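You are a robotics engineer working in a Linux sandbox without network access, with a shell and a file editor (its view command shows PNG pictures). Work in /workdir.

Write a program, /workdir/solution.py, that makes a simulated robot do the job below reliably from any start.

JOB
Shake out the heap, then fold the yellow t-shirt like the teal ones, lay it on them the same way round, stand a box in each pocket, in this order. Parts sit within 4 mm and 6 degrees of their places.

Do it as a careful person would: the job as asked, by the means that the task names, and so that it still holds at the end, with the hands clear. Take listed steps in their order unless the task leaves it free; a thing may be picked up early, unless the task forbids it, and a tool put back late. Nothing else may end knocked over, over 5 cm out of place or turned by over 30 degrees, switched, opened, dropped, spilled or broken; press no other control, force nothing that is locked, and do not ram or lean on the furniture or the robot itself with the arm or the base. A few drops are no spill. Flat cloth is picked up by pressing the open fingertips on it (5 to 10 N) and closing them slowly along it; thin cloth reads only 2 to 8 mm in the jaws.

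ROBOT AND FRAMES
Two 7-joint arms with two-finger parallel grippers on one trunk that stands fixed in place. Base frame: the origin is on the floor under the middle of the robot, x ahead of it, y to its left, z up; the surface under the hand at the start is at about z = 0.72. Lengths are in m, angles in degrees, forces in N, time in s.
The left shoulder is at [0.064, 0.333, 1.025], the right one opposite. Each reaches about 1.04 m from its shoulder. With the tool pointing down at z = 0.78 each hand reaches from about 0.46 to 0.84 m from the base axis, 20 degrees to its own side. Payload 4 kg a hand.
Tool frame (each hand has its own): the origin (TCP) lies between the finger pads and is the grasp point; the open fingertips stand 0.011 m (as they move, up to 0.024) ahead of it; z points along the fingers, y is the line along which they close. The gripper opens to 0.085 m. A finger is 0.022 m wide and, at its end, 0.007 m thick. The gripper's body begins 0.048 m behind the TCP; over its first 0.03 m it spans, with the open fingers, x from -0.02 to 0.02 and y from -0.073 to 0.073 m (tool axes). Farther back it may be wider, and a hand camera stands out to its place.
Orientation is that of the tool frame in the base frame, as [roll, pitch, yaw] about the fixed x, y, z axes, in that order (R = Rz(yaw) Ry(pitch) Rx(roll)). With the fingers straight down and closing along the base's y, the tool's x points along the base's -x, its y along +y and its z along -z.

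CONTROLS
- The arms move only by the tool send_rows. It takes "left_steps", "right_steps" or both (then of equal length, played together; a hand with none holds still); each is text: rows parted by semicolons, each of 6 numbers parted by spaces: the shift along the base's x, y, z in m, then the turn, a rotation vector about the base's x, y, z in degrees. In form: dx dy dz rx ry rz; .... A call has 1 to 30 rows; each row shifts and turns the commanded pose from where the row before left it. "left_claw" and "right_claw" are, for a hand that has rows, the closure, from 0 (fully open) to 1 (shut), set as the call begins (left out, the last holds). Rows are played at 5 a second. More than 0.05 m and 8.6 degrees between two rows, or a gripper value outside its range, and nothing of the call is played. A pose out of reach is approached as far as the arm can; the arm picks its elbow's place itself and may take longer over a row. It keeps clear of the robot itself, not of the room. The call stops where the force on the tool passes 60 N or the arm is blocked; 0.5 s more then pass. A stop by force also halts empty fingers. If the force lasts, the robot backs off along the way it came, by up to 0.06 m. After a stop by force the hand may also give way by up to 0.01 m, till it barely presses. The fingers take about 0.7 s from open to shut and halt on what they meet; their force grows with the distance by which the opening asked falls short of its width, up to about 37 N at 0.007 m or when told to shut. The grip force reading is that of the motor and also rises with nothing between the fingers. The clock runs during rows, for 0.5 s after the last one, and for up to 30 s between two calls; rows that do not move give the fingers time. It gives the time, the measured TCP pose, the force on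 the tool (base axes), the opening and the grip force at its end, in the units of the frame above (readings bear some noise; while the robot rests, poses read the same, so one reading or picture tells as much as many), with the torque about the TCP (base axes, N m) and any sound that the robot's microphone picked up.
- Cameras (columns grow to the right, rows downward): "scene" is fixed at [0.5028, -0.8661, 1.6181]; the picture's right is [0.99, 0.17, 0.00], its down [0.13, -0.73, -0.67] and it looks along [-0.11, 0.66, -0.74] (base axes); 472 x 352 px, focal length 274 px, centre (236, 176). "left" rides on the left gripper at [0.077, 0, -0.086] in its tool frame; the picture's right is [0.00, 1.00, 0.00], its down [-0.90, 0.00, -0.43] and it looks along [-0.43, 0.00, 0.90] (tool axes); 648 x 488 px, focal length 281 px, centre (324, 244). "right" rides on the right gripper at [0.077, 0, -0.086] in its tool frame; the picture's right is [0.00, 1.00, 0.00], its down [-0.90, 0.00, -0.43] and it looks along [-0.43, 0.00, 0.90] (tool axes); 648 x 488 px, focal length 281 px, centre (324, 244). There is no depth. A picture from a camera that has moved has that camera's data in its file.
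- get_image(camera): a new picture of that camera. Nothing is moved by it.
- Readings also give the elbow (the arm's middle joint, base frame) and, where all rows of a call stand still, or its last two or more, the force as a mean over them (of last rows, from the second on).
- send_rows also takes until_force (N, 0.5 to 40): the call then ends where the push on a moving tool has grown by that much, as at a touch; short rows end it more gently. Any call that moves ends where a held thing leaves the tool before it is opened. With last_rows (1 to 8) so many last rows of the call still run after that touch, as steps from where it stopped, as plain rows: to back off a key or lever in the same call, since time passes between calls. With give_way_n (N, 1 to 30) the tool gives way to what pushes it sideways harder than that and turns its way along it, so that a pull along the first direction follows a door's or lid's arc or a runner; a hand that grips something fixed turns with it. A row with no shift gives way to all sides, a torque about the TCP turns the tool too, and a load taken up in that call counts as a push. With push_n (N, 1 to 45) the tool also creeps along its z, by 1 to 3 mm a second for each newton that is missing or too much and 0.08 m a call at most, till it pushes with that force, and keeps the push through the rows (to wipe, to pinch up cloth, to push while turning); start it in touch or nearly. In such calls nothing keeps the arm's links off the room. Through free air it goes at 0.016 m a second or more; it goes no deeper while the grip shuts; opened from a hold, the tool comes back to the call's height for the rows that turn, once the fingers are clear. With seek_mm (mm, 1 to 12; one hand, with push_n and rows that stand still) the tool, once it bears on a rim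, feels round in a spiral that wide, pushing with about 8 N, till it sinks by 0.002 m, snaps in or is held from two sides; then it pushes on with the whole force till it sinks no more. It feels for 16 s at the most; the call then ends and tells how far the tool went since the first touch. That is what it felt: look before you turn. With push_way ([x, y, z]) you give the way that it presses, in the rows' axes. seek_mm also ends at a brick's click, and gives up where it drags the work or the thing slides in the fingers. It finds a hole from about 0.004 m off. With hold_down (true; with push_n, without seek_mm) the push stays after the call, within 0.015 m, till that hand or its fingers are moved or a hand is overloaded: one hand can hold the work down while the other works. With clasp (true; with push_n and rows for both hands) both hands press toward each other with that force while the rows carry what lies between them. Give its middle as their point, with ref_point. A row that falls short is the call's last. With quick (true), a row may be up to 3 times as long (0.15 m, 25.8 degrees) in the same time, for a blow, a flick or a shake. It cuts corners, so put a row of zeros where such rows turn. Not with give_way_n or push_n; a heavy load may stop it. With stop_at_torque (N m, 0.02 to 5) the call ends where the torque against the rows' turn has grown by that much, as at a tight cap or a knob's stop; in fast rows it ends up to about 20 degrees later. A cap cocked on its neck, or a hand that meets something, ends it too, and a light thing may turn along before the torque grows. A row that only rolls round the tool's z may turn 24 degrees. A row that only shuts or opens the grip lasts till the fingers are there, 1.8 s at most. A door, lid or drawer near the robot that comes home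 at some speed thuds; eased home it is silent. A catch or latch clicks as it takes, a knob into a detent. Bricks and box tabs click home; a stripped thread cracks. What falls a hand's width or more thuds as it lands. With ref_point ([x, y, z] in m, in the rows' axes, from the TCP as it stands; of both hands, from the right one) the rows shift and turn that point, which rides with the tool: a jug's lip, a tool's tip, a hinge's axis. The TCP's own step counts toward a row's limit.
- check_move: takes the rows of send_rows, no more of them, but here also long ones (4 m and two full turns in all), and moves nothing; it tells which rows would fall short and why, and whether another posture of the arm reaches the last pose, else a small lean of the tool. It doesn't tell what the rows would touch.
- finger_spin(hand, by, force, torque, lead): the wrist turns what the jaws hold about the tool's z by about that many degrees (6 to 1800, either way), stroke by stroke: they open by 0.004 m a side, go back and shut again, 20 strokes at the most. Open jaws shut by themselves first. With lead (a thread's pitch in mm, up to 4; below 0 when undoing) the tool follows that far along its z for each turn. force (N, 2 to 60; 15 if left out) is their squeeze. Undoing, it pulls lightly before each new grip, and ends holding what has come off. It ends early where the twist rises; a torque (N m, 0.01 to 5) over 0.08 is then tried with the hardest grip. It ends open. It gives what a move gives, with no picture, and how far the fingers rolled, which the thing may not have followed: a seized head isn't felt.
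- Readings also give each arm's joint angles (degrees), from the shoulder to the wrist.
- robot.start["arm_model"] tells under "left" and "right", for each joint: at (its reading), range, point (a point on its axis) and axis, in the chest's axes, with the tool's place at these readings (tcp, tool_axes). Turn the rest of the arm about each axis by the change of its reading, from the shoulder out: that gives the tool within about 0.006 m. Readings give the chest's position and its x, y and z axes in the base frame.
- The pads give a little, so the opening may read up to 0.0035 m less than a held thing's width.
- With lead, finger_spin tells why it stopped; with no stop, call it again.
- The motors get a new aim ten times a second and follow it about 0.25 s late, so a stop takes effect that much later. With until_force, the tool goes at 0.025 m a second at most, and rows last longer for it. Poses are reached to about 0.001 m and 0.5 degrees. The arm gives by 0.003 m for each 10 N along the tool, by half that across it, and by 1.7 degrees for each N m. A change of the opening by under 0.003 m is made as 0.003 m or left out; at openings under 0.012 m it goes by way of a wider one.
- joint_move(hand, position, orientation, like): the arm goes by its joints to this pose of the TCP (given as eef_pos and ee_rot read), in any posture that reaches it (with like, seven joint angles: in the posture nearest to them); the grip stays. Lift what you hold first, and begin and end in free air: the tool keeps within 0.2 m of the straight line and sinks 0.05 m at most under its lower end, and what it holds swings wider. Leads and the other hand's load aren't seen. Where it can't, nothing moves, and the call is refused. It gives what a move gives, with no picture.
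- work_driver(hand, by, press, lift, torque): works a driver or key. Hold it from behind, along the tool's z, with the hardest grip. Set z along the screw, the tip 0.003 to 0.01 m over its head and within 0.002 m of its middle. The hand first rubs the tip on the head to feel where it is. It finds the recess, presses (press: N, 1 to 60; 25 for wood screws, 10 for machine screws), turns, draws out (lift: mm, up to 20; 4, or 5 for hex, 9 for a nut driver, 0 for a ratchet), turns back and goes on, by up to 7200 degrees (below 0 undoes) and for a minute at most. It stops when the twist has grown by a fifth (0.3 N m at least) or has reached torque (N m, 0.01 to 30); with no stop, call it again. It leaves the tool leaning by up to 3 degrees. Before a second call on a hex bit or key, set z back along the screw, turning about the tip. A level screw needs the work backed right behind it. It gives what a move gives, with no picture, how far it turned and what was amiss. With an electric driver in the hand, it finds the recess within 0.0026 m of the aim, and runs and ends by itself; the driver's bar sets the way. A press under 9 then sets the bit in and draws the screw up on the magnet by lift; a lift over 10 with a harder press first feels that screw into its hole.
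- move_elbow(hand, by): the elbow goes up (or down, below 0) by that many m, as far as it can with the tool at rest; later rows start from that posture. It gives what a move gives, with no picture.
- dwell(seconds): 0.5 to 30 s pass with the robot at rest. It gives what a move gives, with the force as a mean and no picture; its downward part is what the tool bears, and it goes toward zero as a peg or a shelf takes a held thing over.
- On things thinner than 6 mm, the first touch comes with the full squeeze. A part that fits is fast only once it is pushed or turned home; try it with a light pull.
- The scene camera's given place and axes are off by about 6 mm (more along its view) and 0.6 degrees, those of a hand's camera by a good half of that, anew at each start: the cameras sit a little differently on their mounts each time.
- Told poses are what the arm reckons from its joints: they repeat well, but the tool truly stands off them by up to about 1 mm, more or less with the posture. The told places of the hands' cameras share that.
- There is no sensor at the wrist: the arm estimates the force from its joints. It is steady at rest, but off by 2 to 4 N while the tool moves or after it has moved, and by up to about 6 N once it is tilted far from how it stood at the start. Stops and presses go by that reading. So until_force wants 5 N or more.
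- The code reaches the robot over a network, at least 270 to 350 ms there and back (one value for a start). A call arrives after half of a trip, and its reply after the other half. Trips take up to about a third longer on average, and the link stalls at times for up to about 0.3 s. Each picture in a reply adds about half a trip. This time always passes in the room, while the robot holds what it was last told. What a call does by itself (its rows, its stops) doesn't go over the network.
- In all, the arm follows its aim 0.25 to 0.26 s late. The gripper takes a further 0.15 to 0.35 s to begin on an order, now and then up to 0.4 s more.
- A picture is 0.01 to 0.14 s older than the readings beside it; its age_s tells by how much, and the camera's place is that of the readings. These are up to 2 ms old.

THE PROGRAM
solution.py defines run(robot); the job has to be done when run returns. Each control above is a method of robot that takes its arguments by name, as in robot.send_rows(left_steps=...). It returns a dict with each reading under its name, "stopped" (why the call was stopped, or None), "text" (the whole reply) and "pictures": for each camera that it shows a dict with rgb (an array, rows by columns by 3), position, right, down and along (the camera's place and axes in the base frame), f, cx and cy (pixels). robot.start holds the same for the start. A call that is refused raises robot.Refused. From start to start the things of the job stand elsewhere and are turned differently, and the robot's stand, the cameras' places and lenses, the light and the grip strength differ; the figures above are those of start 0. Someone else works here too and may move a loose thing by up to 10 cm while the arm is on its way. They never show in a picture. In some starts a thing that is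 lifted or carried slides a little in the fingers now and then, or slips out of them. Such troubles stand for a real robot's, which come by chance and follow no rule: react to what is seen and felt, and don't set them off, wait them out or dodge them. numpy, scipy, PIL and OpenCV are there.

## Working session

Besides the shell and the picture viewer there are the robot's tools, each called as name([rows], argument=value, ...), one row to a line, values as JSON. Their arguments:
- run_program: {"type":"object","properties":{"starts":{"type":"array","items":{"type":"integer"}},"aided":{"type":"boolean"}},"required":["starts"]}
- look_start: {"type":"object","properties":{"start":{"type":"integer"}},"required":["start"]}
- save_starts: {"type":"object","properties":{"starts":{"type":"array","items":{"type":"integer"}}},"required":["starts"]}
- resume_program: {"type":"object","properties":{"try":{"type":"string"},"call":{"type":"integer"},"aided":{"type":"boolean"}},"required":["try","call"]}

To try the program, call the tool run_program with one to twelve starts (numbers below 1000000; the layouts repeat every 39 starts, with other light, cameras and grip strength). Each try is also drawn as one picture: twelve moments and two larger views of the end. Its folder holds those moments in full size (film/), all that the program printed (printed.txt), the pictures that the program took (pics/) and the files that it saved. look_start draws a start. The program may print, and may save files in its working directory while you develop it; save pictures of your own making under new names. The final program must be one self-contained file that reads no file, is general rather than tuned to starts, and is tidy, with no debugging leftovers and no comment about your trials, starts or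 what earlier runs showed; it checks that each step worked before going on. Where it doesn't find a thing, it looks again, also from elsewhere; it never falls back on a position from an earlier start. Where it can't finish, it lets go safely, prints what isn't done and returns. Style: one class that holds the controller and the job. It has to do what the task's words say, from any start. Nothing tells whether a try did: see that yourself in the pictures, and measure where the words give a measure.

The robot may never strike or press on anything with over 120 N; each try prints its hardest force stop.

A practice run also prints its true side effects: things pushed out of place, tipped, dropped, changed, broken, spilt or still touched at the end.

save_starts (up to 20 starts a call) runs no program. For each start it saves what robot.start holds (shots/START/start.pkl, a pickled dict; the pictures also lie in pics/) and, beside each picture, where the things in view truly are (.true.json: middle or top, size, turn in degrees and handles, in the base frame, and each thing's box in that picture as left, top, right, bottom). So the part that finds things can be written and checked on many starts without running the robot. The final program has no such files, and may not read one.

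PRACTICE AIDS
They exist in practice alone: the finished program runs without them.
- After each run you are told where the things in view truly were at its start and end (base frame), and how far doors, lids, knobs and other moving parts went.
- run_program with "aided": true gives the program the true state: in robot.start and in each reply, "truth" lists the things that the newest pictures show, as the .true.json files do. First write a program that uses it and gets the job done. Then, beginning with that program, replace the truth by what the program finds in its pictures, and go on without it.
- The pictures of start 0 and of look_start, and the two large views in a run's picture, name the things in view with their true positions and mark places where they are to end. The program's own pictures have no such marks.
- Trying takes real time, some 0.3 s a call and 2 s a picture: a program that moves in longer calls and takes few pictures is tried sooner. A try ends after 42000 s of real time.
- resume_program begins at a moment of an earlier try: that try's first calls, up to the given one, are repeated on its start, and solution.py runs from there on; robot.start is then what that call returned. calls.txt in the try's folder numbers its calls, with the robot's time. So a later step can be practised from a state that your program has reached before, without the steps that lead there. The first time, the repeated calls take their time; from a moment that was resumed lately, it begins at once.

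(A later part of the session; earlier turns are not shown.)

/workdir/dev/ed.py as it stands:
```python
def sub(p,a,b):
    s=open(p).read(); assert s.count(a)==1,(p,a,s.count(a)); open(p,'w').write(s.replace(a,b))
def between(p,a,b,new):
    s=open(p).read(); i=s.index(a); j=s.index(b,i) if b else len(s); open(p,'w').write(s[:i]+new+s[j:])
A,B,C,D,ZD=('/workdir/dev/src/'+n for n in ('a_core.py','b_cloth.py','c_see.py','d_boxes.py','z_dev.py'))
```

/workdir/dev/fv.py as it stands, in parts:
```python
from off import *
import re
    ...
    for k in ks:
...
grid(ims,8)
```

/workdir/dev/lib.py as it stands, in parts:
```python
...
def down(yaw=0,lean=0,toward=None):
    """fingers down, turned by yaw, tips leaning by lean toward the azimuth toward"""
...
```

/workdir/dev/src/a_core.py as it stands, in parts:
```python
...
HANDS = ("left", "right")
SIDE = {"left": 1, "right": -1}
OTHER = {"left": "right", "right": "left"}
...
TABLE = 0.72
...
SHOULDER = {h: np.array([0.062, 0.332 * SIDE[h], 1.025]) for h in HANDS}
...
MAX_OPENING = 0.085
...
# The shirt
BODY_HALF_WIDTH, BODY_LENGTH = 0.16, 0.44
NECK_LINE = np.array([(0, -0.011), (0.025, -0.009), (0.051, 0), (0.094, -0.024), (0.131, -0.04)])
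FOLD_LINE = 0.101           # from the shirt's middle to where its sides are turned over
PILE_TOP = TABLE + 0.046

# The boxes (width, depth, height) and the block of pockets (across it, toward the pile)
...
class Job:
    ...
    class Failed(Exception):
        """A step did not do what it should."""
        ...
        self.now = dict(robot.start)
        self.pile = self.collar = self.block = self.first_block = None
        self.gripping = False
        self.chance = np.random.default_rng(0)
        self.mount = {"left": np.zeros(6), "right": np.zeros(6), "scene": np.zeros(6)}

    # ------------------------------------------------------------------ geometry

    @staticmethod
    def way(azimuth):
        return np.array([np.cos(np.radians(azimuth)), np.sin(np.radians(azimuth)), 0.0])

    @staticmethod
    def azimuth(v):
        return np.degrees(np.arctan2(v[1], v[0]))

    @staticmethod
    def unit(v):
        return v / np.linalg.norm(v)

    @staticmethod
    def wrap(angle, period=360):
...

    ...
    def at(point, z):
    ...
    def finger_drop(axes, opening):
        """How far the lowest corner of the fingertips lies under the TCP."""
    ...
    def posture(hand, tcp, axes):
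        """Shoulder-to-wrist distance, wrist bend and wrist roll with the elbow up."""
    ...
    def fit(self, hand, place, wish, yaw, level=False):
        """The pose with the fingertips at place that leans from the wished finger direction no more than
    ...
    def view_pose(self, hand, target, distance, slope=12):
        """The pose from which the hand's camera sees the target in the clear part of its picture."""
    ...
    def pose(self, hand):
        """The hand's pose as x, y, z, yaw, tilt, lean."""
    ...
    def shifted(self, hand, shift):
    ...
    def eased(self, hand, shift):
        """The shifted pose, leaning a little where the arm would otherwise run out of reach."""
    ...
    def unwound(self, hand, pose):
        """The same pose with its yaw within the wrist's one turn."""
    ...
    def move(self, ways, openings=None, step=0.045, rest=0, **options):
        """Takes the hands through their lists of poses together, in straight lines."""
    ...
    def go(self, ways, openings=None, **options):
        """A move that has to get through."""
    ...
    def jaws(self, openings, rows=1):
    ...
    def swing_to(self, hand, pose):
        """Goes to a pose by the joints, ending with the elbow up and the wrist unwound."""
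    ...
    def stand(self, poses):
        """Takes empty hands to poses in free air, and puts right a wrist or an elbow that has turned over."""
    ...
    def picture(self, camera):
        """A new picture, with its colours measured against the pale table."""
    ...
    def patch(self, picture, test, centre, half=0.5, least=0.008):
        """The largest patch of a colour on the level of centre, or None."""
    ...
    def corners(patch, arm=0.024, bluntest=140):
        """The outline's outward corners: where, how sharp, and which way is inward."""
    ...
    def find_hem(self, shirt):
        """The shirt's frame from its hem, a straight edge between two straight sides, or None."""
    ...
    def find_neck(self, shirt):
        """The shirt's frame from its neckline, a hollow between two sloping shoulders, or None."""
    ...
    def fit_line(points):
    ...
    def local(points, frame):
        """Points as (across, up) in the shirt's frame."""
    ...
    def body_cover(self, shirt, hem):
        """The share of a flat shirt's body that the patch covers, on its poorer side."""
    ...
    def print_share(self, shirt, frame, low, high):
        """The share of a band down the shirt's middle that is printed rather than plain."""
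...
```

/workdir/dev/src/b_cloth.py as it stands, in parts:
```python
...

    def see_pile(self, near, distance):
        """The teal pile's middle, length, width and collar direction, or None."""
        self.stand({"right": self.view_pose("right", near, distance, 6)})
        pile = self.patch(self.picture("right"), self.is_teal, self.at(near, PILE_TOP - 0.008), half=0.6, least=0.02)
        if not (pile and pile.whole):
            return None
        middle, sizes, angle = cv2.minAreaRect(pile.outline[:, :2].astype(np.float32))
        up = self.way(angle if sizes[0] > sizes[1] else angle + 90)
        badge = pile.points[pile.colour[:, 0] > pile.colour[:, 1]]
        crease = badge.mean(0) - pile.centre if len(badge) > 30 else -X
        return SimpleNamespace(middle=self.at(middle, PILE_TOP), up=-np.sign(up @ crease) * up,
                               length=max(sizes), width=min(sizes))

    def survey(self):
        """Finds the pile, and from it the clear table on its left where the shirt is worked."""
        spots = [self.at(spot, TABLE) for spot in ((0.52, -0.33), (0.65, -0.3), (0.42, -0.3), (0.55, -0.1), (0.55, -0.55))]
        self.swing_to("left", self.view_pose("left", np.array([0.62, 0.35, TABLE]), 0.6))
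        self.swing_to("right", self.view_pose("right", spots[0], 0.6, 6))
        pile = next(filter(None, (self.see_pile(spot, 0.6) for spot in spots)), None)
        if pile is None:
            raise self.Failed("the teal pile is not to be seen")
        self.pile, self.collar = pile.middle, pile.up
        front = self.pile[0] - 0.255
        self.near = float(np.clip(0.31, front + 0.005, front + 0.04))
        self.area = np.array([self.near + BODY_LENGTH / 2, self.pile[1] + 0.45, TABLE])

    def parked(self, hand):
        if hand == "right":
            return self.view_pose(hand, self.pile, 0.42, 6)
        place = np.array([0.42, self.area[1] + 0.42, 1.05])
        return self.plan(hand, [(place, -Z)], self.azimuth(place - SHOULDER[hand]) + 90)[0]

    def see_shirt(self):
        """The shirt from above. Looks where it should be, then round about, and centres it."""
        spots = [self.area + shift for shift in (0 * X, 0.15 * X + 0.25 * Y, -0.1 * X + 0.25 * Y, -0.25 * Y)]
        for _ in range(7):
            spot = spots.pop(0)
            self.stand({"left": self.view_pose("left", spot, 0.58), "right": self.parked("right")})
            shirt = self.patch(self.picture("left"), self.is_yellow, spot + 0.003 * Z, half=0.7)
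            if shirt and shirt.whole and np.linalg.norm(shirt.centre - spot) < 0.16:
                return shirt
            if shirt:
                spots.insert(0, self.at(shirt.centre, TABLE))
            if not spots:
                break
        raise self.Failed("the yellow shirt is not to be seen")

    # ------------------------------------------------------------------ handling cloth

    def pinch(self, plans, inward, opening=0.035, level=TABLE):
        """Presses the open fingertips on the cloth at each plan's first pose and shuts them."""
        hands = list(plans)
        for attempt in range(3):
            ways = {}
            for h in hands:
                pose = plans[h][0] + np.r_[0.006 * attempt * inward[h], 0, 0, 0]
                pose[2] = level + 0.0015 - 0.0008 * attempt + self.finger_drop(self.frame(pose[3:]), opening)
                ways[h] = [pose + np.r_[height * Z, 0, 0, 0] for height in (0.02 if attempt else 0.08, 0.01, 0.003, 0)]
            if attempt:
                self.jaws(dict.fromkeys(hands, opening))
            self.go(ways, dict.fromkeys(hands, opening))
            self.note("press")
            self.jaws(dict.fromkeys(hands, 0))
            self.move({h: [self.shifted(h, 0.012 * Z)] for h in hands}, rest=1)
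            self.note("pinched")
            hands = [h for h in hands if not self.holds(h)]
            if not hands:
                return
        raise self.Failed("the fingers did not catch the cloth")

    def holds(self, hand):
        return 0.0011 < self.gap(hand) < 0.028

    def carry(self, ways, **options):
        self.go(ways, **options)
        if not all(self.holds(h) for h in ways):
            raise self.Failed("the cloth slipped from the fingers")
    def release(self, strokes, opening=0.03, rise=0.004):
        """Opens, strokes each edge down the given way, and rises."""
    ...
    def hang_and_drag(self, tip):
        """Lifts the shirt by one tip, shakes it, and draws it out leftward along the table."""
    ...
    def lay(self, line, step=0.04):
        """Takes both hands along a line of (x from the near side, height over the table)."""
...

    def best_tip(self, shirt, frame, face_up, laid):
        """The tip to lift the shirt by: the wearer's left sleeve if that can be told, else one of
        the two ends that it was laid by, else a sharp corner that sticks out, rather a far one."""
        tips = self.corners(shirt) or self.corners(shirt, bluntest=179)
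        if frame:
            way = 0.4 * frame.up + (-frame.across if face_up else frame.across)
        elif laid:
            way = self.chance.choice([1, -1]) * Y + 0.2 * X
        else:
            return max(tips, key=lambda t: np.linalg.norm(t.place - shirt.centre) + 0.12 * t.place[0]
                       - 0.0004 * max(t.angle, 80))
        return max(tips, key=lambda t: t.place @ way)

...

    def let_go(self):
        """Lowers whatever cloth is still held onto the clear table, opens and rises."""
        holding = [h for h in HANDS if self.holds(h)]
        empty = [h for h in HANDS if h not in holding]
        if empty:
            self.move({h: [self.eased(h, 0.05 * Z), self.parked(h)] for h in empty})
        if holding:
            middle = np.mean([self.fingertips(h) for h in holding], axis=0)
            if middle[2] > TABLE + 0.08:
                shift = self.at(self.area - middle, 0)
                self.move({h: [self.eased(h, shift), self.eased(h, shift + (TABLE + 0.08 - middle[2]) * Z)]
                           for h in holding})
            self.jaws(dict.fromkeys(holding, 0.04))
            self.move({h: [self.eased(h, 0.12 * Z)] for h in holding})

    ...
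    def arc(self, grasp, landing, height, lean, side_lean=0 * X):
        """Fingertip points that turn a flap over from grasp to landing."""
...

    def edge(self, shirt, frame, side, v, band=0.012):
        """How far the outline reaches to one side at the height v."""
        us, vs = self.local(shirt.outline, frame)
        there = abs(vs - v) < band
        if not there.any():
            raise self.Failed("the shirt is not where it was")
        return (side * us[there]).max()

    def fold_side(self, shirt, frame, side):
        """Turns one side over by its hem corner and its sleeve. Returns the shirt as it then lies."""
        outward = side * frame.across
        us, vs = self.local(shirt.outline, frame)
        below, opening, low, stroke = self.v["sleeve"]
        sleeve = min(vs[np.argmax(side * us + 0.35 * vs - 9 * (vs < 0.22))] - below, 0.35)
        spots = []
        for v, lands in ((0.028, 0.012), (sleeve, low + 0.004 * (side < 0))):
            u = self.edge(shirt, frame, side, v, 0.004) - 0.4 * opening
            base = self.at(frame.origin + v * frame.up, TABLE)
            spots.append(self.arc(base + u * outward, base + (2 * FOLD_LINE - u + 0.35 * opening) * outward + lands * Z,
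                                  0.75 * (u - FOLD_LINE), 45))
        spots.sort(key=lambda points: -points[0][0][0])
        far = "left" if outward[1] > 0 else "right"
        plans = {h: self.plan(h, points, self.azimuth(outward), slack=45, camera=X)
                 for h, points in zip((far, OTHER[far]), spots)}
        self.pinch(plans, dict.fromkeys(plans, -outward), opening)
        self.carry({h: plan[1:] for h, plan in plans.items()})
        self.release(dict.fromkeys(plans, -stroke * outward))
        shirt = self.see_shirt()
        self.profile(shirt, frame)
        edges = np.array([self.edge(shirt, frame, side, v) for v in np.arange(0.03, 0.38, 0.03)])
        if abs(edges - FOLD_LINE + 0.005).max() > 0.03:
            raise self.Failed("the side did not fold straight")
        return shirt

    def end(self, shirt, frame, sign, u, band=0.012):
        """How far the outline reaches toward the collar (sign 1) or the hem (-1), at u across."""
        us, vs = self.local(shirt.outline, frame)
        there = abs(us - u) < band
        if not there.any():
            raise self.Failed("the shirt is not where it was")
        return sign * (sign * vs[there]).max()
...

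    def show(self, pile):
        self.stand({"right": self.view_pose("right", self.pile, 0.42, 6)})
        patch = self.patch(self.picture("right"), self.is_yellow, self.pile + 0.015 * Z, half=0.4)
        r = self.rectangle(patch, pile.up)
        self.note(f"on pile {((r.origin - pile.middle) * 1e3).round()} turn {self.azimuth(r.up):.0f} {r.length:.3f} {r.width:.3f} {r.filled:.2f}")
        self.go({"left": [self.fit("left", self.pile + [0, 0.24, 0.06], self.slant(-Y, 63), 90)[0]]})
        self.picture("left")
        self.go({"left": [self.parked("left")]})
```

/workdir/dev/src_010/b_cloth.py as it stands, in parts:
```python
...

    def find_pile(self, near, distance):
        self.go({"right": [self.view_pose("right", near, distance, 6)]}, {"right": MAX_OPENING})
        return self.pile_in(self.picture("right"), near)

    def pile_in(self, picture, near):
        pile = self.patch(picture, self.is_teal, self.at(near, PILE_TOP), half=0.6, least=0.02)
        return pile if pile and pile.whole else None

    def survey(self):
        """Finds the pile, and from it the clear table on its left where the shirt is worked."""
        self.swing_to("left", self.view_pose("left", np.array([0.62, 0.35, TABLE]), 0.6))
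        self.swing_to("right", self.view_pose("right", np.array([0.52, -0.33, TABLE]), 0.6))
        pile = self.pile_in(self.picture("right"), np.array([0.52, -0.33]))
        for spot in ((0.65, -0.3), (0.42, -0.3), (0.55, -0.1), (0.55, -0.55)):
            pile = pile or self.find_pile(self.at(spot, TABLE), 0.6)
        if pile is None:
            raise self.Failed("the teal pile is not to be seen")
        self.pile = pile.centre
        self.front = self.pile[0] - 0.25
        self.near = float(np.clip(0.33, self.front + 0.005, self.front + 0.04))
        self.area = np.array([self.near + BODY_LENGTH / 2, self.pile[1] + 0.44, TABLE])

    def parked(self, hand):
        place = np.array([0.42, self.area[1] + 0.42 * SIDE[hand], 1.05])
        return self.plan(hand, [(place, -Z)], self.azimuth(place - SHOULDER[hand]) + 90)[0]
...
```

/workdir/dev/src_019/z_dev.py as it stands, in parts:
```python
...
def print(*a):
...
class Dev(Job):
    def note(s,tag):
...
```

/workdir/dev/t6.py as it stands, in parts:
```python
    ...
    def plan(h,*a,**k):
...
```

View /workdir/dev/a.png

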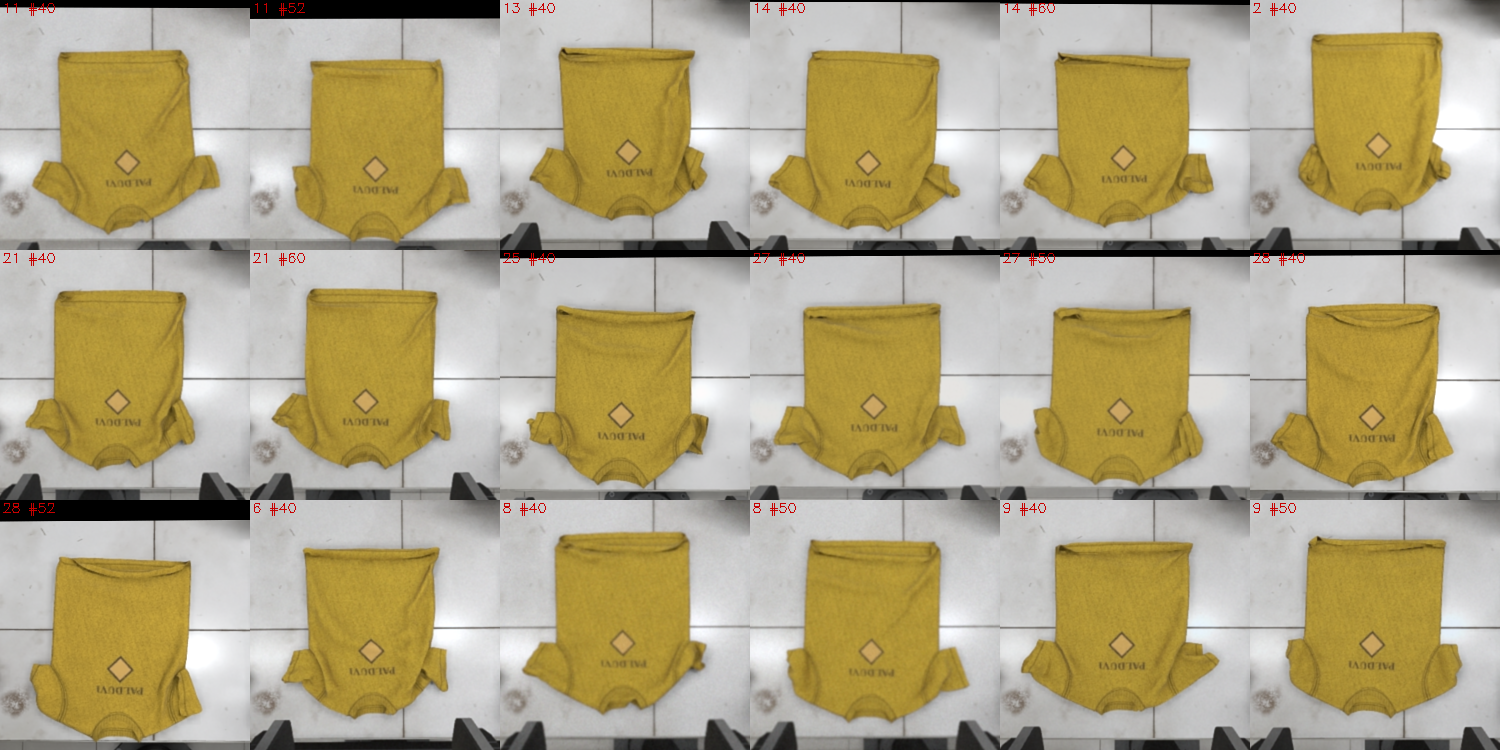

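```bash
cd /workdir/dev; for s in 14 21 7 3 6 31; do echo == $s; head -1 ../runs/019_start$s/log.txt | cut -c1-70; grep " u+ " ../runs/019_start$s/log.txt | cut -c1-150; done; python3 fv.py 019 14,21,7,3,6,31
```

```text
== 14
{'turns': 8, 'sleeve': (0.008, 0.035, 0.016, 0.025), 'lay': (0.045, 0.
#62 t=184 v -0.002 0.423 u+ [157, 159, 157, 159, 159, 160, 224, 239, 168] u- [154, 156, 156, 154, 156, 157, 225, 239, 156]
#71 t=206 v -0.006 0.423 u+ [101, 101, 101, 101, 99, 99, 99, 100, 99] u- [146, 148, 148, 147, 148, 156, 225, 231, 151]
#80 t=236 v -0.008 0.422 u+ [97, 97, 97, 95, 93, 93, 93, 92, 91] u- [80, 82, 86, 87, 88, 88, 87, 85, 81]
#88 t=257 v 0.199 0.415 u+ [97, 95, 94, 94, 95] u- [92, 94, 96, 91, 91]
== 21
{'turns': 8, 'sleeve': (0.008, 0.035, 0.016, 0.025), 'lay': (0.036, 0.
#39 t=111 v -0.002 0.423 u+ [156, 157, 157, 157, 157, 157, 226, 211, 159] u- [157, 157, 158, 158, 156, 158, 221, 240, 170]
#48 t=141 v -0.007 0.422 u+ [96, 99, 101, 99, 97, 97, 95, 94, 93] u- [149, 149, 150, 150, 150, 190, 223, 236, 162]
#56 t=162 v -0.008 0.421 u+ [96, 97, 97, 93, 89, 87, 85, 83, 81] u- [93, 96, 98, 98, 98, 96, 96, 96, 94]
#64 t=184 v 0.198 0.410 u+ [91, 91, 89, 89, 87] u- [97, 98, 98, 98, 93]
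== 7
{'turns': 8, 'sleeve': (0.008, 0.024, 0.012, 0.04), 'lay': (0.045, 0.0
#39 t=116 v -0.001 0.427 u+ [157, 157, 157, 157, 156, 160, 224, 227, 172] u- [160, 160, 160, 160, 160, 161, 224, 242, 178]
#48 t=141 v -0.010 0.423 u+ [71, 79, 85, 89, 93, 97, 99, 102, 103] u- [162, 162, 162, 162, 161, 158, 220, 241, 189]
#57 t=169 v -0.009 0.421 u+ [87, 92, 95, 99, 99, 101, 103, 103, 103] u- [75, 84, 88, 90, 92, 92, 94, 96, 96]
#65 t=191 v 0.194 0.409 u+ [102, 103, 105, 103, 102] u- [96, 100, 104, 106, 102]
== 3
{'turns': 8, 'sleeve': (0.008, 0.024, 0.012, 0.04), 'lay': (0.036, 0.0
#39 t=112 v -0.002 0.426 u+ [160, 158, 158, 156, 157, 156, 220, 228, 162] u- [159, 159, 159, 159, 158, 157, 222, 243, 169]
#47 t=139 v -0.010 0.421 u+ [49, 54, 60, 64, 67, 69, 69, 71, 69] u- [185, 185, 183, 183, 182, 180, 246, 266, 193]
== 6
{'turns': 8, 'sleeve': (0.03, 0.035, 0.012, 0.04), 'lay': (0.045, 0.01
#40 t=108 v -0.003 0.422 u+ [157, 156, 156, 155, 156, 156, 221, 239, 171] u- [158, 157, 159, 158, 158, 158, 219, 240, 181]
#49 t=139 v -0.005 0.423 u+ [67, 72, 71, 71, 72, 72, 73, 76, 78] u- [178, 179, 181, 180, 180, 185, 251, 268, 200]
#58 t=172 v -0.010 0.421 u+ [87, 88, 88, 85, 83, 82, 83, 83, 81] u- [66, 69, 71, 76, 76, 77, 79, 82, 82]
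#67 t=201 v 0.196 0.411 u+ [80, 84, 89, 95, 98] u- [79, 85, 88, 88, 91]
== 31
{'turns': 8, 'sleeve': (0.008, 0.024, 0.012, 0.04), 'lay': (0.045, 0.0
#40 t=125 v -0.002 0.425 u+ [158, 159, 156, 155, 153, 153, 227, 236, 162] u- [159, 160, 162, 162, 162, 163, 222, 246, 176]
#49 t=152 v -0.005 0.428 u+ [68, 71, 72, 73, 74, 75, 74, 72, 65] u- [183, 185, 188, 188, 189, 188, 253, 274, 204]
#58 t=182 v -0.015 0.425 u+ [96, 96, 92, 87, 83, 78, 75, 74, 63, 60] u- [67, 76, 81, 87, 90, 95, 100, 103, 104, 99]
#67 t=210 v 0.201 0.420 u+ [80, 81, 82, 96, 104] u- [97, 102, 107, 108, 107]
```

View /workdir/dev/a.png

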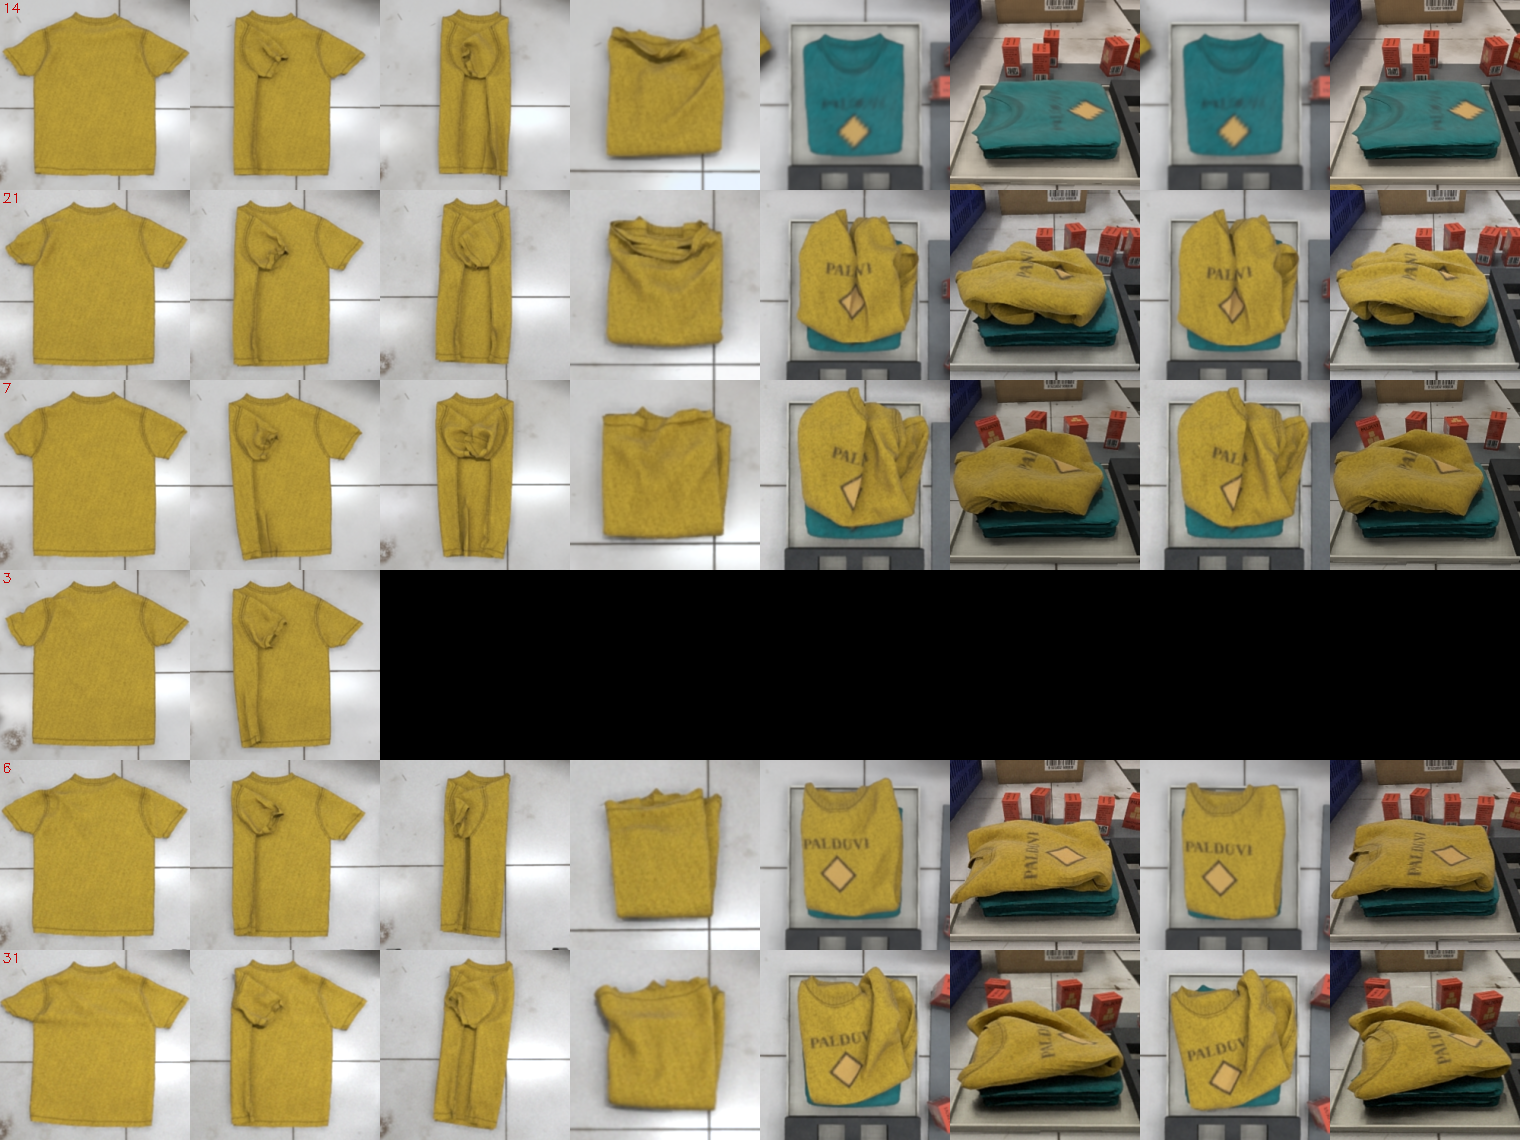

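```bash
cd /workdir/dev; python3 - <<'E'
from ed import *
sub(B,"self.area = np.array([self.near + BODY_LENGTH / 2, self.pile[1] + 0.45, TABLE])",
 "self.area = np.array([self.near + BODY_LENGTH / 2, np.clip(0.2, self.pile[1] + 0.41, self.pile[1] + 0.45), TABLE])")
between(B,'    def see_shirt(self','    # ------------------------------------------------------------------ handling cloth','''    def see_shirt(self):
        """The shirt from above. Looks where it should be, then round about, and centres it."""
        spots = [self.area + shift for shift in (0 * X, 0.15 * X + 0.25 * Y, -0.1 * X + 0.25 * Y, -0.45 * Y)]
        for _ in range(7):
            spot = spots.pop(0)
            hand = "left" if spot[1] > self.pile[1] + 0.2 else "right"
            self.stand({hand: self.view_pose(hand, spot, 0.58), OTHER[hand]: self.parked(OTHER[hand])})
            shirt = self.patch(self.picture(hand), self.is_yellow, spot + 0.003 * Z, half=0.7)
            if shirt and shirt.whole and np.linalg.norm(shirt.centre - spot) < 0.16:
                return shirt
            if shirt:
                spots.insert(0, self.at(shirt.centre, TABLE))
            if not spots:
                break
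        raise self.Failed("the yellow shirt is not to be seen")

''')
between(B,'    def pinch(self','    def holds(self','''    def pinch(self, plans, inward, opening=0.035, level=TABLE):
        """Presses the open fingertips on the cloth at each plan's first pose and shuts them.
        Over the tray, where the cloth may lie at any height, the hand feels its way down."""
        hands = list(plans)
        for attempt in range(3):
            poses, openings = {}, dict.fromkeys(hands, opening)
            for h in hands:
                poses[h] = plans[h][0] + np.r_[0.006 * attempt * inward[h], 0, 0, 0]
                poses[h][2] = level + 0.0015 - 0.0008 * attempt + self.finger_drop(self.frame(poses[h][3:]), opening)
            if attempt:
                self.jaws(openings)
            if min(abs(pose[1] - self.pile[1]) for pose in poses.values()) < 0.14:
                self.go({h: [self.raised(poses[h], 0.11)] for h in hands}, openings)
                self.move({h: [poses[h]] for h in hands}, step=0.005, until_force=7)
            else:
                heights = (0.02 if attempt else 0.08, 0.01, 0.003, 0)
                self.go({h: [self.raised(poses[h], height) for height in heights] for h in hands}, openings)
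            self.note("press")
            self.jaws(dict.fromkeys(hands, 0))
            self.move({h: [self.shifted(h, 0.012 * Z)] for h in hands}, rest=1)
            self.note("pinched")
            hands = [h for h in hands if not self.holds(h)]
            if not hands:
                return
        raise self.Failed("the fingers did not catch the cloth")

''')
between(B,'    def best_tip(self','    def let_go(self','''    def best_tip(self, shirt, frame, face_up):
        """The tip to lift the shirt by: the wearer's left sleeve if that can be told, else a sharp
        corner that sticks out, rather a far one."""
        tips = self.tips(shirt)
        if frame:
            return max(tips, key=lambda t: t.place @ (0.4 * frame.up + (-frame.across if face_up else frame.across)))
        return max(tips, key=lambda t: np.linalg.norm(t.place - shirt.centre) + 0.12 * t.place[0]
                   - 0.0004 * max(t.angle, 80))

    def tips(self, shirt):
        sharp = self.corners(shirt)
        return sharp if len(sharp) > 1 else self.corners(shirt, bluntest=179)

    def lay_by_ends(self, shirt, way):
        """Hangs the shirt by its outermost tip one way and by the tip opposite that, which should be the
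        sleeves, and lays it down away from the robot. The hands back up as they land, so that the collar,
        which hangs over, comes to lie outward."""
        tips = self.tips(shirt)
        first = max(tips, key=lambda t: t.place @ way)
        second = max(tips, key=lambda t: np.linalg.norm(t.place - first.place) - 0.27 * way[1] * t.place[0])
        self.hang([(t.place + 0.02 * t.inward, t.inward) for t in (first, second)], 0.40)
        self.lay([(-0.06, 0.33), (0.17, 0.11), (0.24, 0.09)])
        self.lay([(0.24, 0.085), (0.235, 0.06), (0.205, 0.012), (0.25, 0.012)], step=0.025)
        self.release(dict.fromkeys(HANDS, 0 * X))

    def lay_by_hem(self, hem):
        """Hangs the shirt by the hem's corners, so that any tuck falls out, and lays it down toward the robot."""
        inward = [self.unit(self.unit(hem.origin - end) + hem.up) for end in hem.ends]
        self.hang([(end + 0.026 * way, way) for end, way in zip(hem.ends, inward)], 0.47)
        self.lay([(0.37, 0.47), (0.4, 0.42), (0.1, 0.06), (0.035, 0.012)])
        self.release(dict.fromkeys(HANDS, -0.025 * X))

    def draw_by_shoulders(self, shirt, neck):
        """Draws the shoulders away from the hem, low over the table, till no pleat is left."""
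        body = shirt.points[shirt.points[:, 0] < shirt.points[:, 0].min() + 0.15]
        x = max(body[:, 0].min(), self.near - 0.01) + BODY_LENGTH - 0.031
        plans, inward = {}, {}
        for h, i in zip(HANDS, (len(neck.line) - 33, 32)):
            inward[h] = np.cross(Z, self.unit(neck.line[i + 8] - neck.line[i - 8]))
            grasp = self.at(neck.line[i] + 0.016 * inward[h], TABLE)
            goal = np.array([x, body[:, 1].mean() + 0.113 * SIDE[h], TABLE])
            points = [(grasp, -Z), (0.7 * grasp + 0.3 * goal + 0.035 * Z, -Z), (0.1 * grasp + 0.9 * goal + 0.025 * Z, -Z),
                      (goal + 0.012 * Z, self.slant(-X, 15))]
            plans[h] = self.plan(h, points, 0, slack=30, camera=SIDE[h] * Y)
        self.pinch(plans, inward)
        self.carry({h: plans[h][1:] for h in HANDS}, step=0.025)
        self.note("drawn")
        self.release(dict.fromkeys(HANDS, 0.025 * X))

    def spread_sleeves(self, shirt, hem):
        """Draws both sleeves out to the sides, low over the table."""
        us, vs = self.local(shirt.outline, hem)
        plans, outward = {}, {h: SIDE[h] * hem.across for h in HANDS}
        for h in HANDS:
            k = np.argmax(SIDE[h] * us + 0.35 * vs - 9 * (vs < 0.2))
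            grasp = self.at(shirt.outline[k] - 0.016 * outward[h] - 0.006 * hem.up, TABLE)
            goal = self.at(hem.origin + 0.22 * outward[h] + 0.325 * hem.up, TABLE + 0.014)
            points = [(grasp, -Z), (goal, self.slant(outward[h], 20))]
            plans[h] = self.plan(h, points, self.azimuth(hem.across), slack=30, camera=X)
        self.pinch(plans, {h: -outward[h] for h in HANDS})
        self.move({h: plans[h][1:] for h in HANDS}, step=0.005, until_force=7)
        self.note("spread")
        self.release({h: 0.015 * outward[h] for h in HANDS})

    def flat_frame(self, shirt, hem, neck):
        """The shirt's frame if its body lies open and square from the hem to the collar, else None."""
        up = self.unit(neck.origin - hem.origin) if neck else hem.up
        frame = SimpleNamespace(origin=hem.origin, up=up, across=np.cross(Z, up))
        lack = max(BODY_LENGTH + np.interp(abs(u), *NECK_LINE.T) - self.end(shirt, frame, 1, u, 0.005)
                   for u in np.linspace(-0.12, 0.12, 9))
        self.note(f"flat lack={lack:.3f} bent={up @ hem.across:.3f}")
        square = max(hem.missing) < 0.02 and hem.skew < 0.1 and abs(up @ hem.across) < 0.07
        return frame if square and lack < 0.018 and self.body_cover(shirt, hem) > 0.94 else None

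    def shake_out(self):
        """Works the shirt till it lies flat on its face, collar away. Returns it, and its frame."""
        done = []
        for _ in range(self.v.get("turns", 24)):
            shirt = self.see_shirt()
            hem = self.find_hem(shirt)
            neck = self.find_neck(shirt) if shirt.area > 0.055 else None
            is_open = hem and self.body_cover(shirt, hem) > 0.88
            face_up = (is_open and self.print_share(shirt, hem, 0.15, 0.35) > 0.02
                       or neck and self.print_share(shirt, neck, -0.24, -0.08) > 0.02)
            promising = (hem or neck) and (hem or neck).up[0] > 0.8 and not face_up
            self.note(f"state {done} area={shirt.area:.3f} up={face_up} " + (f"neck={neck.rough:.4f} " if neck else "") + (f"miss={np.round(hem.missing, 3)} w={hem.width:.3f} skew={hem.skew:.2f} cover={self.body_cover(shirt, hem):.3f} reach={self.local(shirt.outline, hem)[0].min():.3f} {self.local(shirt.outline, hem)[0].max():.3f}" if hem else ""))
            try:
                if done == ["drag"]:
                    done.append("ends")
                    self.lay_by_ends(shirt, Y)
                elif promising and is_open and done.count("sleeves") < 2 and self.span(shirt, hem) < 0.21:
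                    done.append("sleeves")
                    self.spread_sleeves(shirt, hem)
                elif promising and is_open and (frame := self.flat_frame(shirt, hem, neck)):
                    return shirt, frame
                elif promising and neck and done.count("shoulders") < 2 + done.count("hem") and done[-2:] != ["shoulders"] * 2:
                    done.append("shoulders")
                    self.draw_by_shoulders(shirt, neck)
                elif promising and hem and done.count("hem") < 2:
                    done.append("hem")
                    self.lay_by_hem(hem)
                elif done == ["drag", "ends"] and not hem and shirt.area > 0.06:
                    done.append("ends")
                    self.lay_by_ends(shirt, -X)
                else:
                    done = ["drag"]
                    self.hang_and_drag(self.best_tip(shirt, hem or neck, face_up))
            except self.Failed as trouble:
                print(trouble)
                self.let_go()
                done.append("failed")
        raise self.Failed("the shirt would not lie flat")

    def span(self, shirt, frame):
        """How far the shorter sleeve reaches from the shirt's middle."""
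        us = self.local(shirt.outline, frame)[0]
        return min(us.max(), -us.min())

''')
between(B,'    def edge(self','    def show(self','''    def edge(self, shirt, frame, side, v, band=0.012):
        """How far the outline reaches to one side at the height v."""
        us, vs = self.local(shirt.outline, frame)
        there = abs(vs - v) < band
        if not there.any():
            raise self.Failed("the shirt is not where it was")
        return (side * us[there]).max()

    def end(self, shirt, frame, sign, u, band=0.012):
        """The height v to which the outline reaches toward the collar (sign 1) or the other way (-1), at u."""
        return sign * self.edge(shirt, SimpleNamespace(origin=frame.origin, up=frame.across, across=frame.up), sign, u, band)

    def middle(self, shirt, frame, v):
        return (self.edge(shirt, frame, 1, v) - self.edge(shirt, frame, -1, v)) / 2

    def profile(self, shirt, frame):
        us, vs = self.local(shirt.outline, frame)
        ticks = np.arange(vs.min() + 0.02, vs.max() - 0.01, 0.045)
        self.note(f"v {vs.min():.3f} {vs.max():.3f} u+ {[int(1000 * self.edge(shirt, frame, 1, v)) for v in ticks]} u- {[int(1000 * self.edge(shirt, frame, -1, v)) for v in ticks]}")

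    def fold_side(self, shirt, frame, side):
        """Turns one side over by its hem corner and its sleeve. Returns the shirt as it then lies, and its
        frame taken anew from the crease."""
        outward = side * frame.across
        us, vs = self.local(shirt.outline, frame)
        sleeve = min(vs[np.argmax(side * us + 0.35 * vs - 9 * (vs < 0.22))] - 0.008, 0.35)
        arcs = []
        for v, lands in ((sleeve, 0.018 - 0.002 * side), (0.028, 0.012)):
            u = self.edge(shirt, frame, side, v, 0.004) - 0.014
            base = self.at(frame.origin + v * frame.up, TABLE)
            arcs.append(self.arc(base + u * outward, base + (2 * FOLD_LINE - u + 0.012) * outward + lands * Z,
                                 0.75 * (u - FOLD_LINE), 45))
        plans = {h: self.plan(h, points, self.azimuth(outward), slack=45, camera=X)
                 for h, points in zip(HANDS[::side], arcs)}
        self.pinch(plans, dict.fromkeys(HANDS, -outward))
        self.carry({h: plan[1:] for h, plan in plans.items()})
        self.release(dict.fromkeys(HANDS, -0.025 * outward))
        shirt = self.see_shirt()
        self.profile(shirt, frame)
        crease = self.fit_line(np.array([frame.origin + v * frame.up + self.edge(shirt, frame, side, v) * outward
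                                         for v in np.arange(0.03, 0.38, 0.03)]))
        if crease.rough > 0.012 or abs((crease.middle - frame.origin) @ outward - FOLD_LINE) > 0.035:
            raise self.Failed("the side did not fold straight")
        across = np.cross(Z, crease.way)
        frame = SimpleNamespace(origin=crease.middle - side * FOLD_LINE * across, up=crease.way, across=across)
        frame.origin += self.end(shirt, frame, -1, 0, 0.03) * frame.up
        return shirt, frame

    def fold_half(self, shirt, frame):
        """Turns the collar end over till it lies just beyond the hem. Returns how far the hem, which is
        then hidden, lies from the crease, and the folded shirt's frame."""
        opening, inset, beyond, low, stroke, rise, height = self.v["half"]
        plans = {}
        for h in HANDS:
            u, hem_u = (self.middle(shirt, frame, v) + 0.074 * SIDE[h] for v in (0.34, 0.04))
            grasp = frame.origin + u * frame.across + (self.end(shirt, frame, 1, u, 0.003) - inset) * frame.up
            landing = frame.origin + hem_u * frame.across + (inset + opening / 2 - beyond) * frame.up
            points = self.arc(self.at(grasp, TABLE), self.at(landing, TABLE + low), height, 20, -0.1 * SIDE[h] * Y)
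            plans[h] = self.plan(h, points, self.azimuth(frame.up), slack=30, camera=SIDE[h] * Y)
        self.pinch(plans, dict.fromkeys(HANDS, -frame.up), opening, level=TABLE + 0.001)
        self.carry({h: plan[1:] for h, plan in plans.items()})
        self.note("half")
        self.release(dict.fromkeys(HANDS, -stroke * frame.up), rise=rise)
        shirt = self.see_shirt()
        self.profile(shirt, frame)
        return self.end(shirt, frame, 1, 0, 0.06), self.packet(shirt, -frame.up)

    def rectangle(self, patch, up):
        """The smallest rectangle round a patch, as a frame at its middle that points about the way of up."""
        middle, sizes, angle = cv2.minAreaRect(patch.outline[:, :2].astype(np.float32))
        quarters = round((self.azimuth(up) - angle) / 90)
        up = self.way(angle + 90 * quarters)
        return SimpleNamespace(origin=self.at(middle, patch.centre[2]), up=up, across=np.cross(Z, up),
                               length=sizes[quarters % 2], width=sizes[1 - quarters % 2], filled=patch.area / np.prod(sizes))

    def packet(self, shirt, up):
        """The frame of the folded shirt, which has to be square and of the pile's size, with its print on top."""
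        packet = self.rectangle(shirt, up)
        self.note(f"packet {packet.origin.round(3)} {self.azimuth(packet.up):.0f} L={packet.length:.3f} W={packet.width:.3f} filled={packet.filled:.2f} print={self.print_share(shirt, packet, -0.1, 0):.3f}")
        if (abs(packet.length - FOLDED[0]) > 0.021 or abs(packet.width - FOLDED[1]) > 0.021 or packet.filled < 0.86
                or self.print_share(shirt, packet, -0.1, 0) < 0.02):
            raise self.Failed("the shirt is not folded neatly")
        return packet

    # ------------------------------------------------------------------ laying the shirt on the pile

    def turn_round(self, packet):
        """Presses the open fingertips on the folded shirt and turns it on the table till it lies as the
        teal ones do, where both hands reach it well."""
        turn = self.wrap(self.azimuth(self.collar) - self.azimuth(packet.up))
        start = self.at(packet.origin, TABLE)
        end = np.array([self.near + 0.13, np.clip(0, self.pile[1] + 0.33, self.area[1]), TABLE])
        hand = "left" if start[1] > 0 else "right"
        options = []
        for way in (turn, turn - 360 * np.sign(turn)):
            for yaw in range(0, 360, 15):
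                poses = [np.r_[start + (end - start) * share, yaw + way * share, 0, 0] for share in np.linspace(0, 1, 7)]
                poses = np.array([self.unwound(hand, pose) for pose in poses])
                roll = self.posture(hand, poses[:, :3], self.frame(poses[:, 3:]))[2]
                options.append((abs(way) + abs(roll).max() + 999 * (abs(np.diff(poses[:, 3])).max() > 90), poses))
        poses = min(options, key=lambda option: option[0])[1]
        poses[:, 2] += self.finger_drop(self.frame(poses[0, 3:]), MAX_OPENING) + 0.005
        self.stand({OTHER[hand]: self.parked(OTHER[hand]), hand: self.raised(poses[0], 0.1)})
        self.go({hand: [self.raised(poses[0], 0.025), poses[0]]}, step=0.02)
        self.note(f"spin {self.now[hand + '_wrist_force']}")
        self.go({hand: poses[1:]})
        self.go({hand: [self.eased(hand, 0.12 * Z)]})

    def lay_on_pile(self, hem):
        """Lifts the folded shirt by both shoulders, all layers together, and lays it out over the pile
        from its crease. The fingers end pointing outward, so that the collar is not tucked under."""
        shirt = self.see_shirt()
        packet = self.packet(shirt, self.collar)
        self.find_pile(self.pile, 0.42)
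        opening, inset, low, stroke, rise, lean, extra = self.v["lay"]
        turn = self.wrap(self.azimuth(self.collar) - self.azimuth(packet.up))
        if abs(turn) > 30:
            raise self.Failed("the shirt did not turn round")
        crease = self.end(shirt, packet, -1, 0, 0.06)
        middle = self.middle(shirt, packet, 0.04)
        plans = {}
        for h in HANDS:
            u, splay = 0.07 * SIDE[h], -0.1 * SIDE[h] * Y
            v = min(self.end(shirt, packet, 1, middle + u, 0.006), crease + hem) - inset - opening / 2
            hang = v - opening / 2 - crease
            grasp = self.at(packet.origin + (middle + u) * packet.across + v * packet.up, TABLE)
            foot = self.pile - packet.length / 2 * self.collar + u * np.cross(Z, self.collar)
            points = [(grasp, splay - Z), (grasp - 0.3 * hang * packet.up + 0.6 * hang * Z, splay - Z),
                      (self.at(grasp - 0.6 * hang * packet.up, PILE_TOP + hang + 0.06), splay - Z)]
            for x, z, share in ((0, hang + 0.06, 0), (0, hang + 0.012, 0), (0.5 * hang, 0.66 * hang, 0.4),
                                (0.87 * hang, 0.33 * hang, 1), (hang + extra, low, 1)):
                points.append((foot + x * self.collar + z * Z, splay + self.slant(self.collar, lean * share), turn))
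            plans[h] = self.plan(h, points, self.azimuth(packet.up), slack=30, camera=SIDE[h] * Y)
        self.pinch(plans, dict.fromkeys(HANDS, -packet.up), opening=opening, level=TABLE + 0.002)
        self.carry({h: plans[h][1:4] for h in HANDS}, step=0.035, rest=4)
        self.carry({h: plans[h][4:] for h in HANDS}, step=0.025)
        self.note("laid")
        self.release(dict.fromkeys(HANDS, stroke * self.collar), rise=rise)

    def lies_on_pile(self, tolerance):
        """Whether the shirt lies folded on the pile, edge over edge."""
        self.stand({"left": self.parked("left"), "right": self.parked("right")})
        shirt = self.patch(self.picture("right"), self.is_yellow, self.pile + 0.018 * Z, half=0.4)
        if shirt is None:
            return False
        us, vs = self.local(shirt.outline, SimpleNamespace(origin=self.pile, up=self.collar, across=np.cross(Z, self.collar)))
        off = np.array([vs.max(), -vs.min(), us.max(), -us.min()]) - np.repeat(FOLDED, 2) / 2
        packet = self.rectangle(shirt, self.collar)
        self.note(f"on pile {(off * 1e3).round()} turn {self.azimuth(packet.up):.0f} L={packet.length:.3f} W={packet.width:.3f} filled={packet.filled:.2f}")
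        self.show()
        return (abs(off).max() < tolerance and abs([packet.length, packet.width] - FOLDED).max() < tolerance + 0.003
                and packet.filled > 0.85 and packet.up @ self.collar > np.cos(np.radians(300 * tolerance)))

    def fold_and_lay(self):
        """Shakes the shirt out, folds it and lays it on the pile. Begins again if that comes out untidy."""
        for _ in range(self.v.get("rounds", 5)):
            shirt, frame = self.shake_out()
            try:
                self.profile(shirt, frame)
                for side in (1, -1):
                    shirt, frame = self.fold_side(shirt, frame, side)
                hem, packet = self.fold_half(shirt, frame)
                self.turn_round(packet)
                self.lay_on_pile(hem)
                if self.lies_on_pile(0.018):
                    return
                print("the shirt does not lie neatly on the pile")
            except self.Failed as trouble:
                print(trouble)
                self.let_go()
        raise self.Failed("the shirt could not be folded and laid neatly")

''')
between(B,'    def show(self',None,'''    def show(self):
        self.go({"left": [self.fit("left", self.pile + [0, 0.24, 0.06], self.slant(-Y, 63), 90)[0]]})
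        self.picture("left")
        self.go({"left": [self.parked("left")]})
''')
between(B,'    def see_pile(self','    def parked(self','''    def find_pile(self, near, distance):
        """Finds the teal pile's middle, and the way that its collars point, away from the print."""
        for shift in (0 * X, 0.12 * X, -0.1 * X, 0.22 * Y, -0.22 * Y):
            self.stand({"right": self.view_pose("right", near + shift, distance, 6)})
            pile = self.patch(self.picture("right"), self.is_teal, self.at(near, PILE_TOP - 0.008), half=0.7, least=0.02)
            if pile and pile.whole:
                badge = pile.points[pile.colour[:, 0] > pile.colour[:, 1]]
                pile = self.rectangle(pile, pile.centre - badge.mean(0) if len(badge) > 30 else X)
                self.pile, self.collar = self.at(pile.origin, PILE_TOP), pile.up
                self.note(f"pile {self.pile.round(3)} {self.azimuth(pile.up):.1f} {pile.length:.3f} {pile.width:.3f}")
                return
        raise self.Failed("the teal pile is not to be seen")

    def survey(self):
        """Finds the pile, and from it the clear table on its left where the shirt is worked."""
        ahead = np.array([0.54, SHOULDER["right"][1], TABLE])
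        self.swing_to("left", self.view_pose("left", ahead * [1, -1, 1], 0.6))
        self.swing_to("right", self.view_pose("right", ahead, 0.6, 6))
        self.find_pile(ahead, 0.6)
        front = self.pile[0] - 0.255
        self.near = float(np.clip(0.31, front + 0.005, front + 0.04))
        self.area = np.array([self.near + 0.22, np.clip(0.2, self.pile[1] + 0.41, self.pile[1] + 0.45), TABLE])

''')
sub(A,"BODY_HALF_WIDTH, BODY_LENGTH = 0.16, 0.44\n","BODY_LENGTH = 0.426\n")
sub(A,"PILE_TOP = TABLE + 0.046\n","FOLDED = np.array([0.225, 0.19])    # length and width of a folded shirt\nPILE_TOP = TABLE + 0.046\n")
sub(A,'''    @staticmethod
    def slant(''','''    @staticmethod
    def raised(pose, height):
        return pose + np.r_[height * Z, 0, 0, 0]

    @staticmethod
    def slant(''')
E
grep -n "BODY_HALF_WIDTH\|BODY_LENGTH" src/*.py
```

```text
src/a_core.py:25:BODY_LENGTH = 0.426
src/b_cloth.py:181:        x = max(body[:, 0].min(), self.near - 0.01) + BODY_LENGTH - 0.031
src/b_cloth.py:214:        lack = max(BODY_LENGTH + np.interp(abs(u), *NECK_LINE.T) - self.end(shirt, frame, 1, u, 0.005)
src/z_dev.py:36:    j.near=float(np.clip(0.31,front+0.005,front+0.04)); j.area=np.array([j.near+BODY_LENGTH/2,j.pile[1]+0.45,TABLE]); return j
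```

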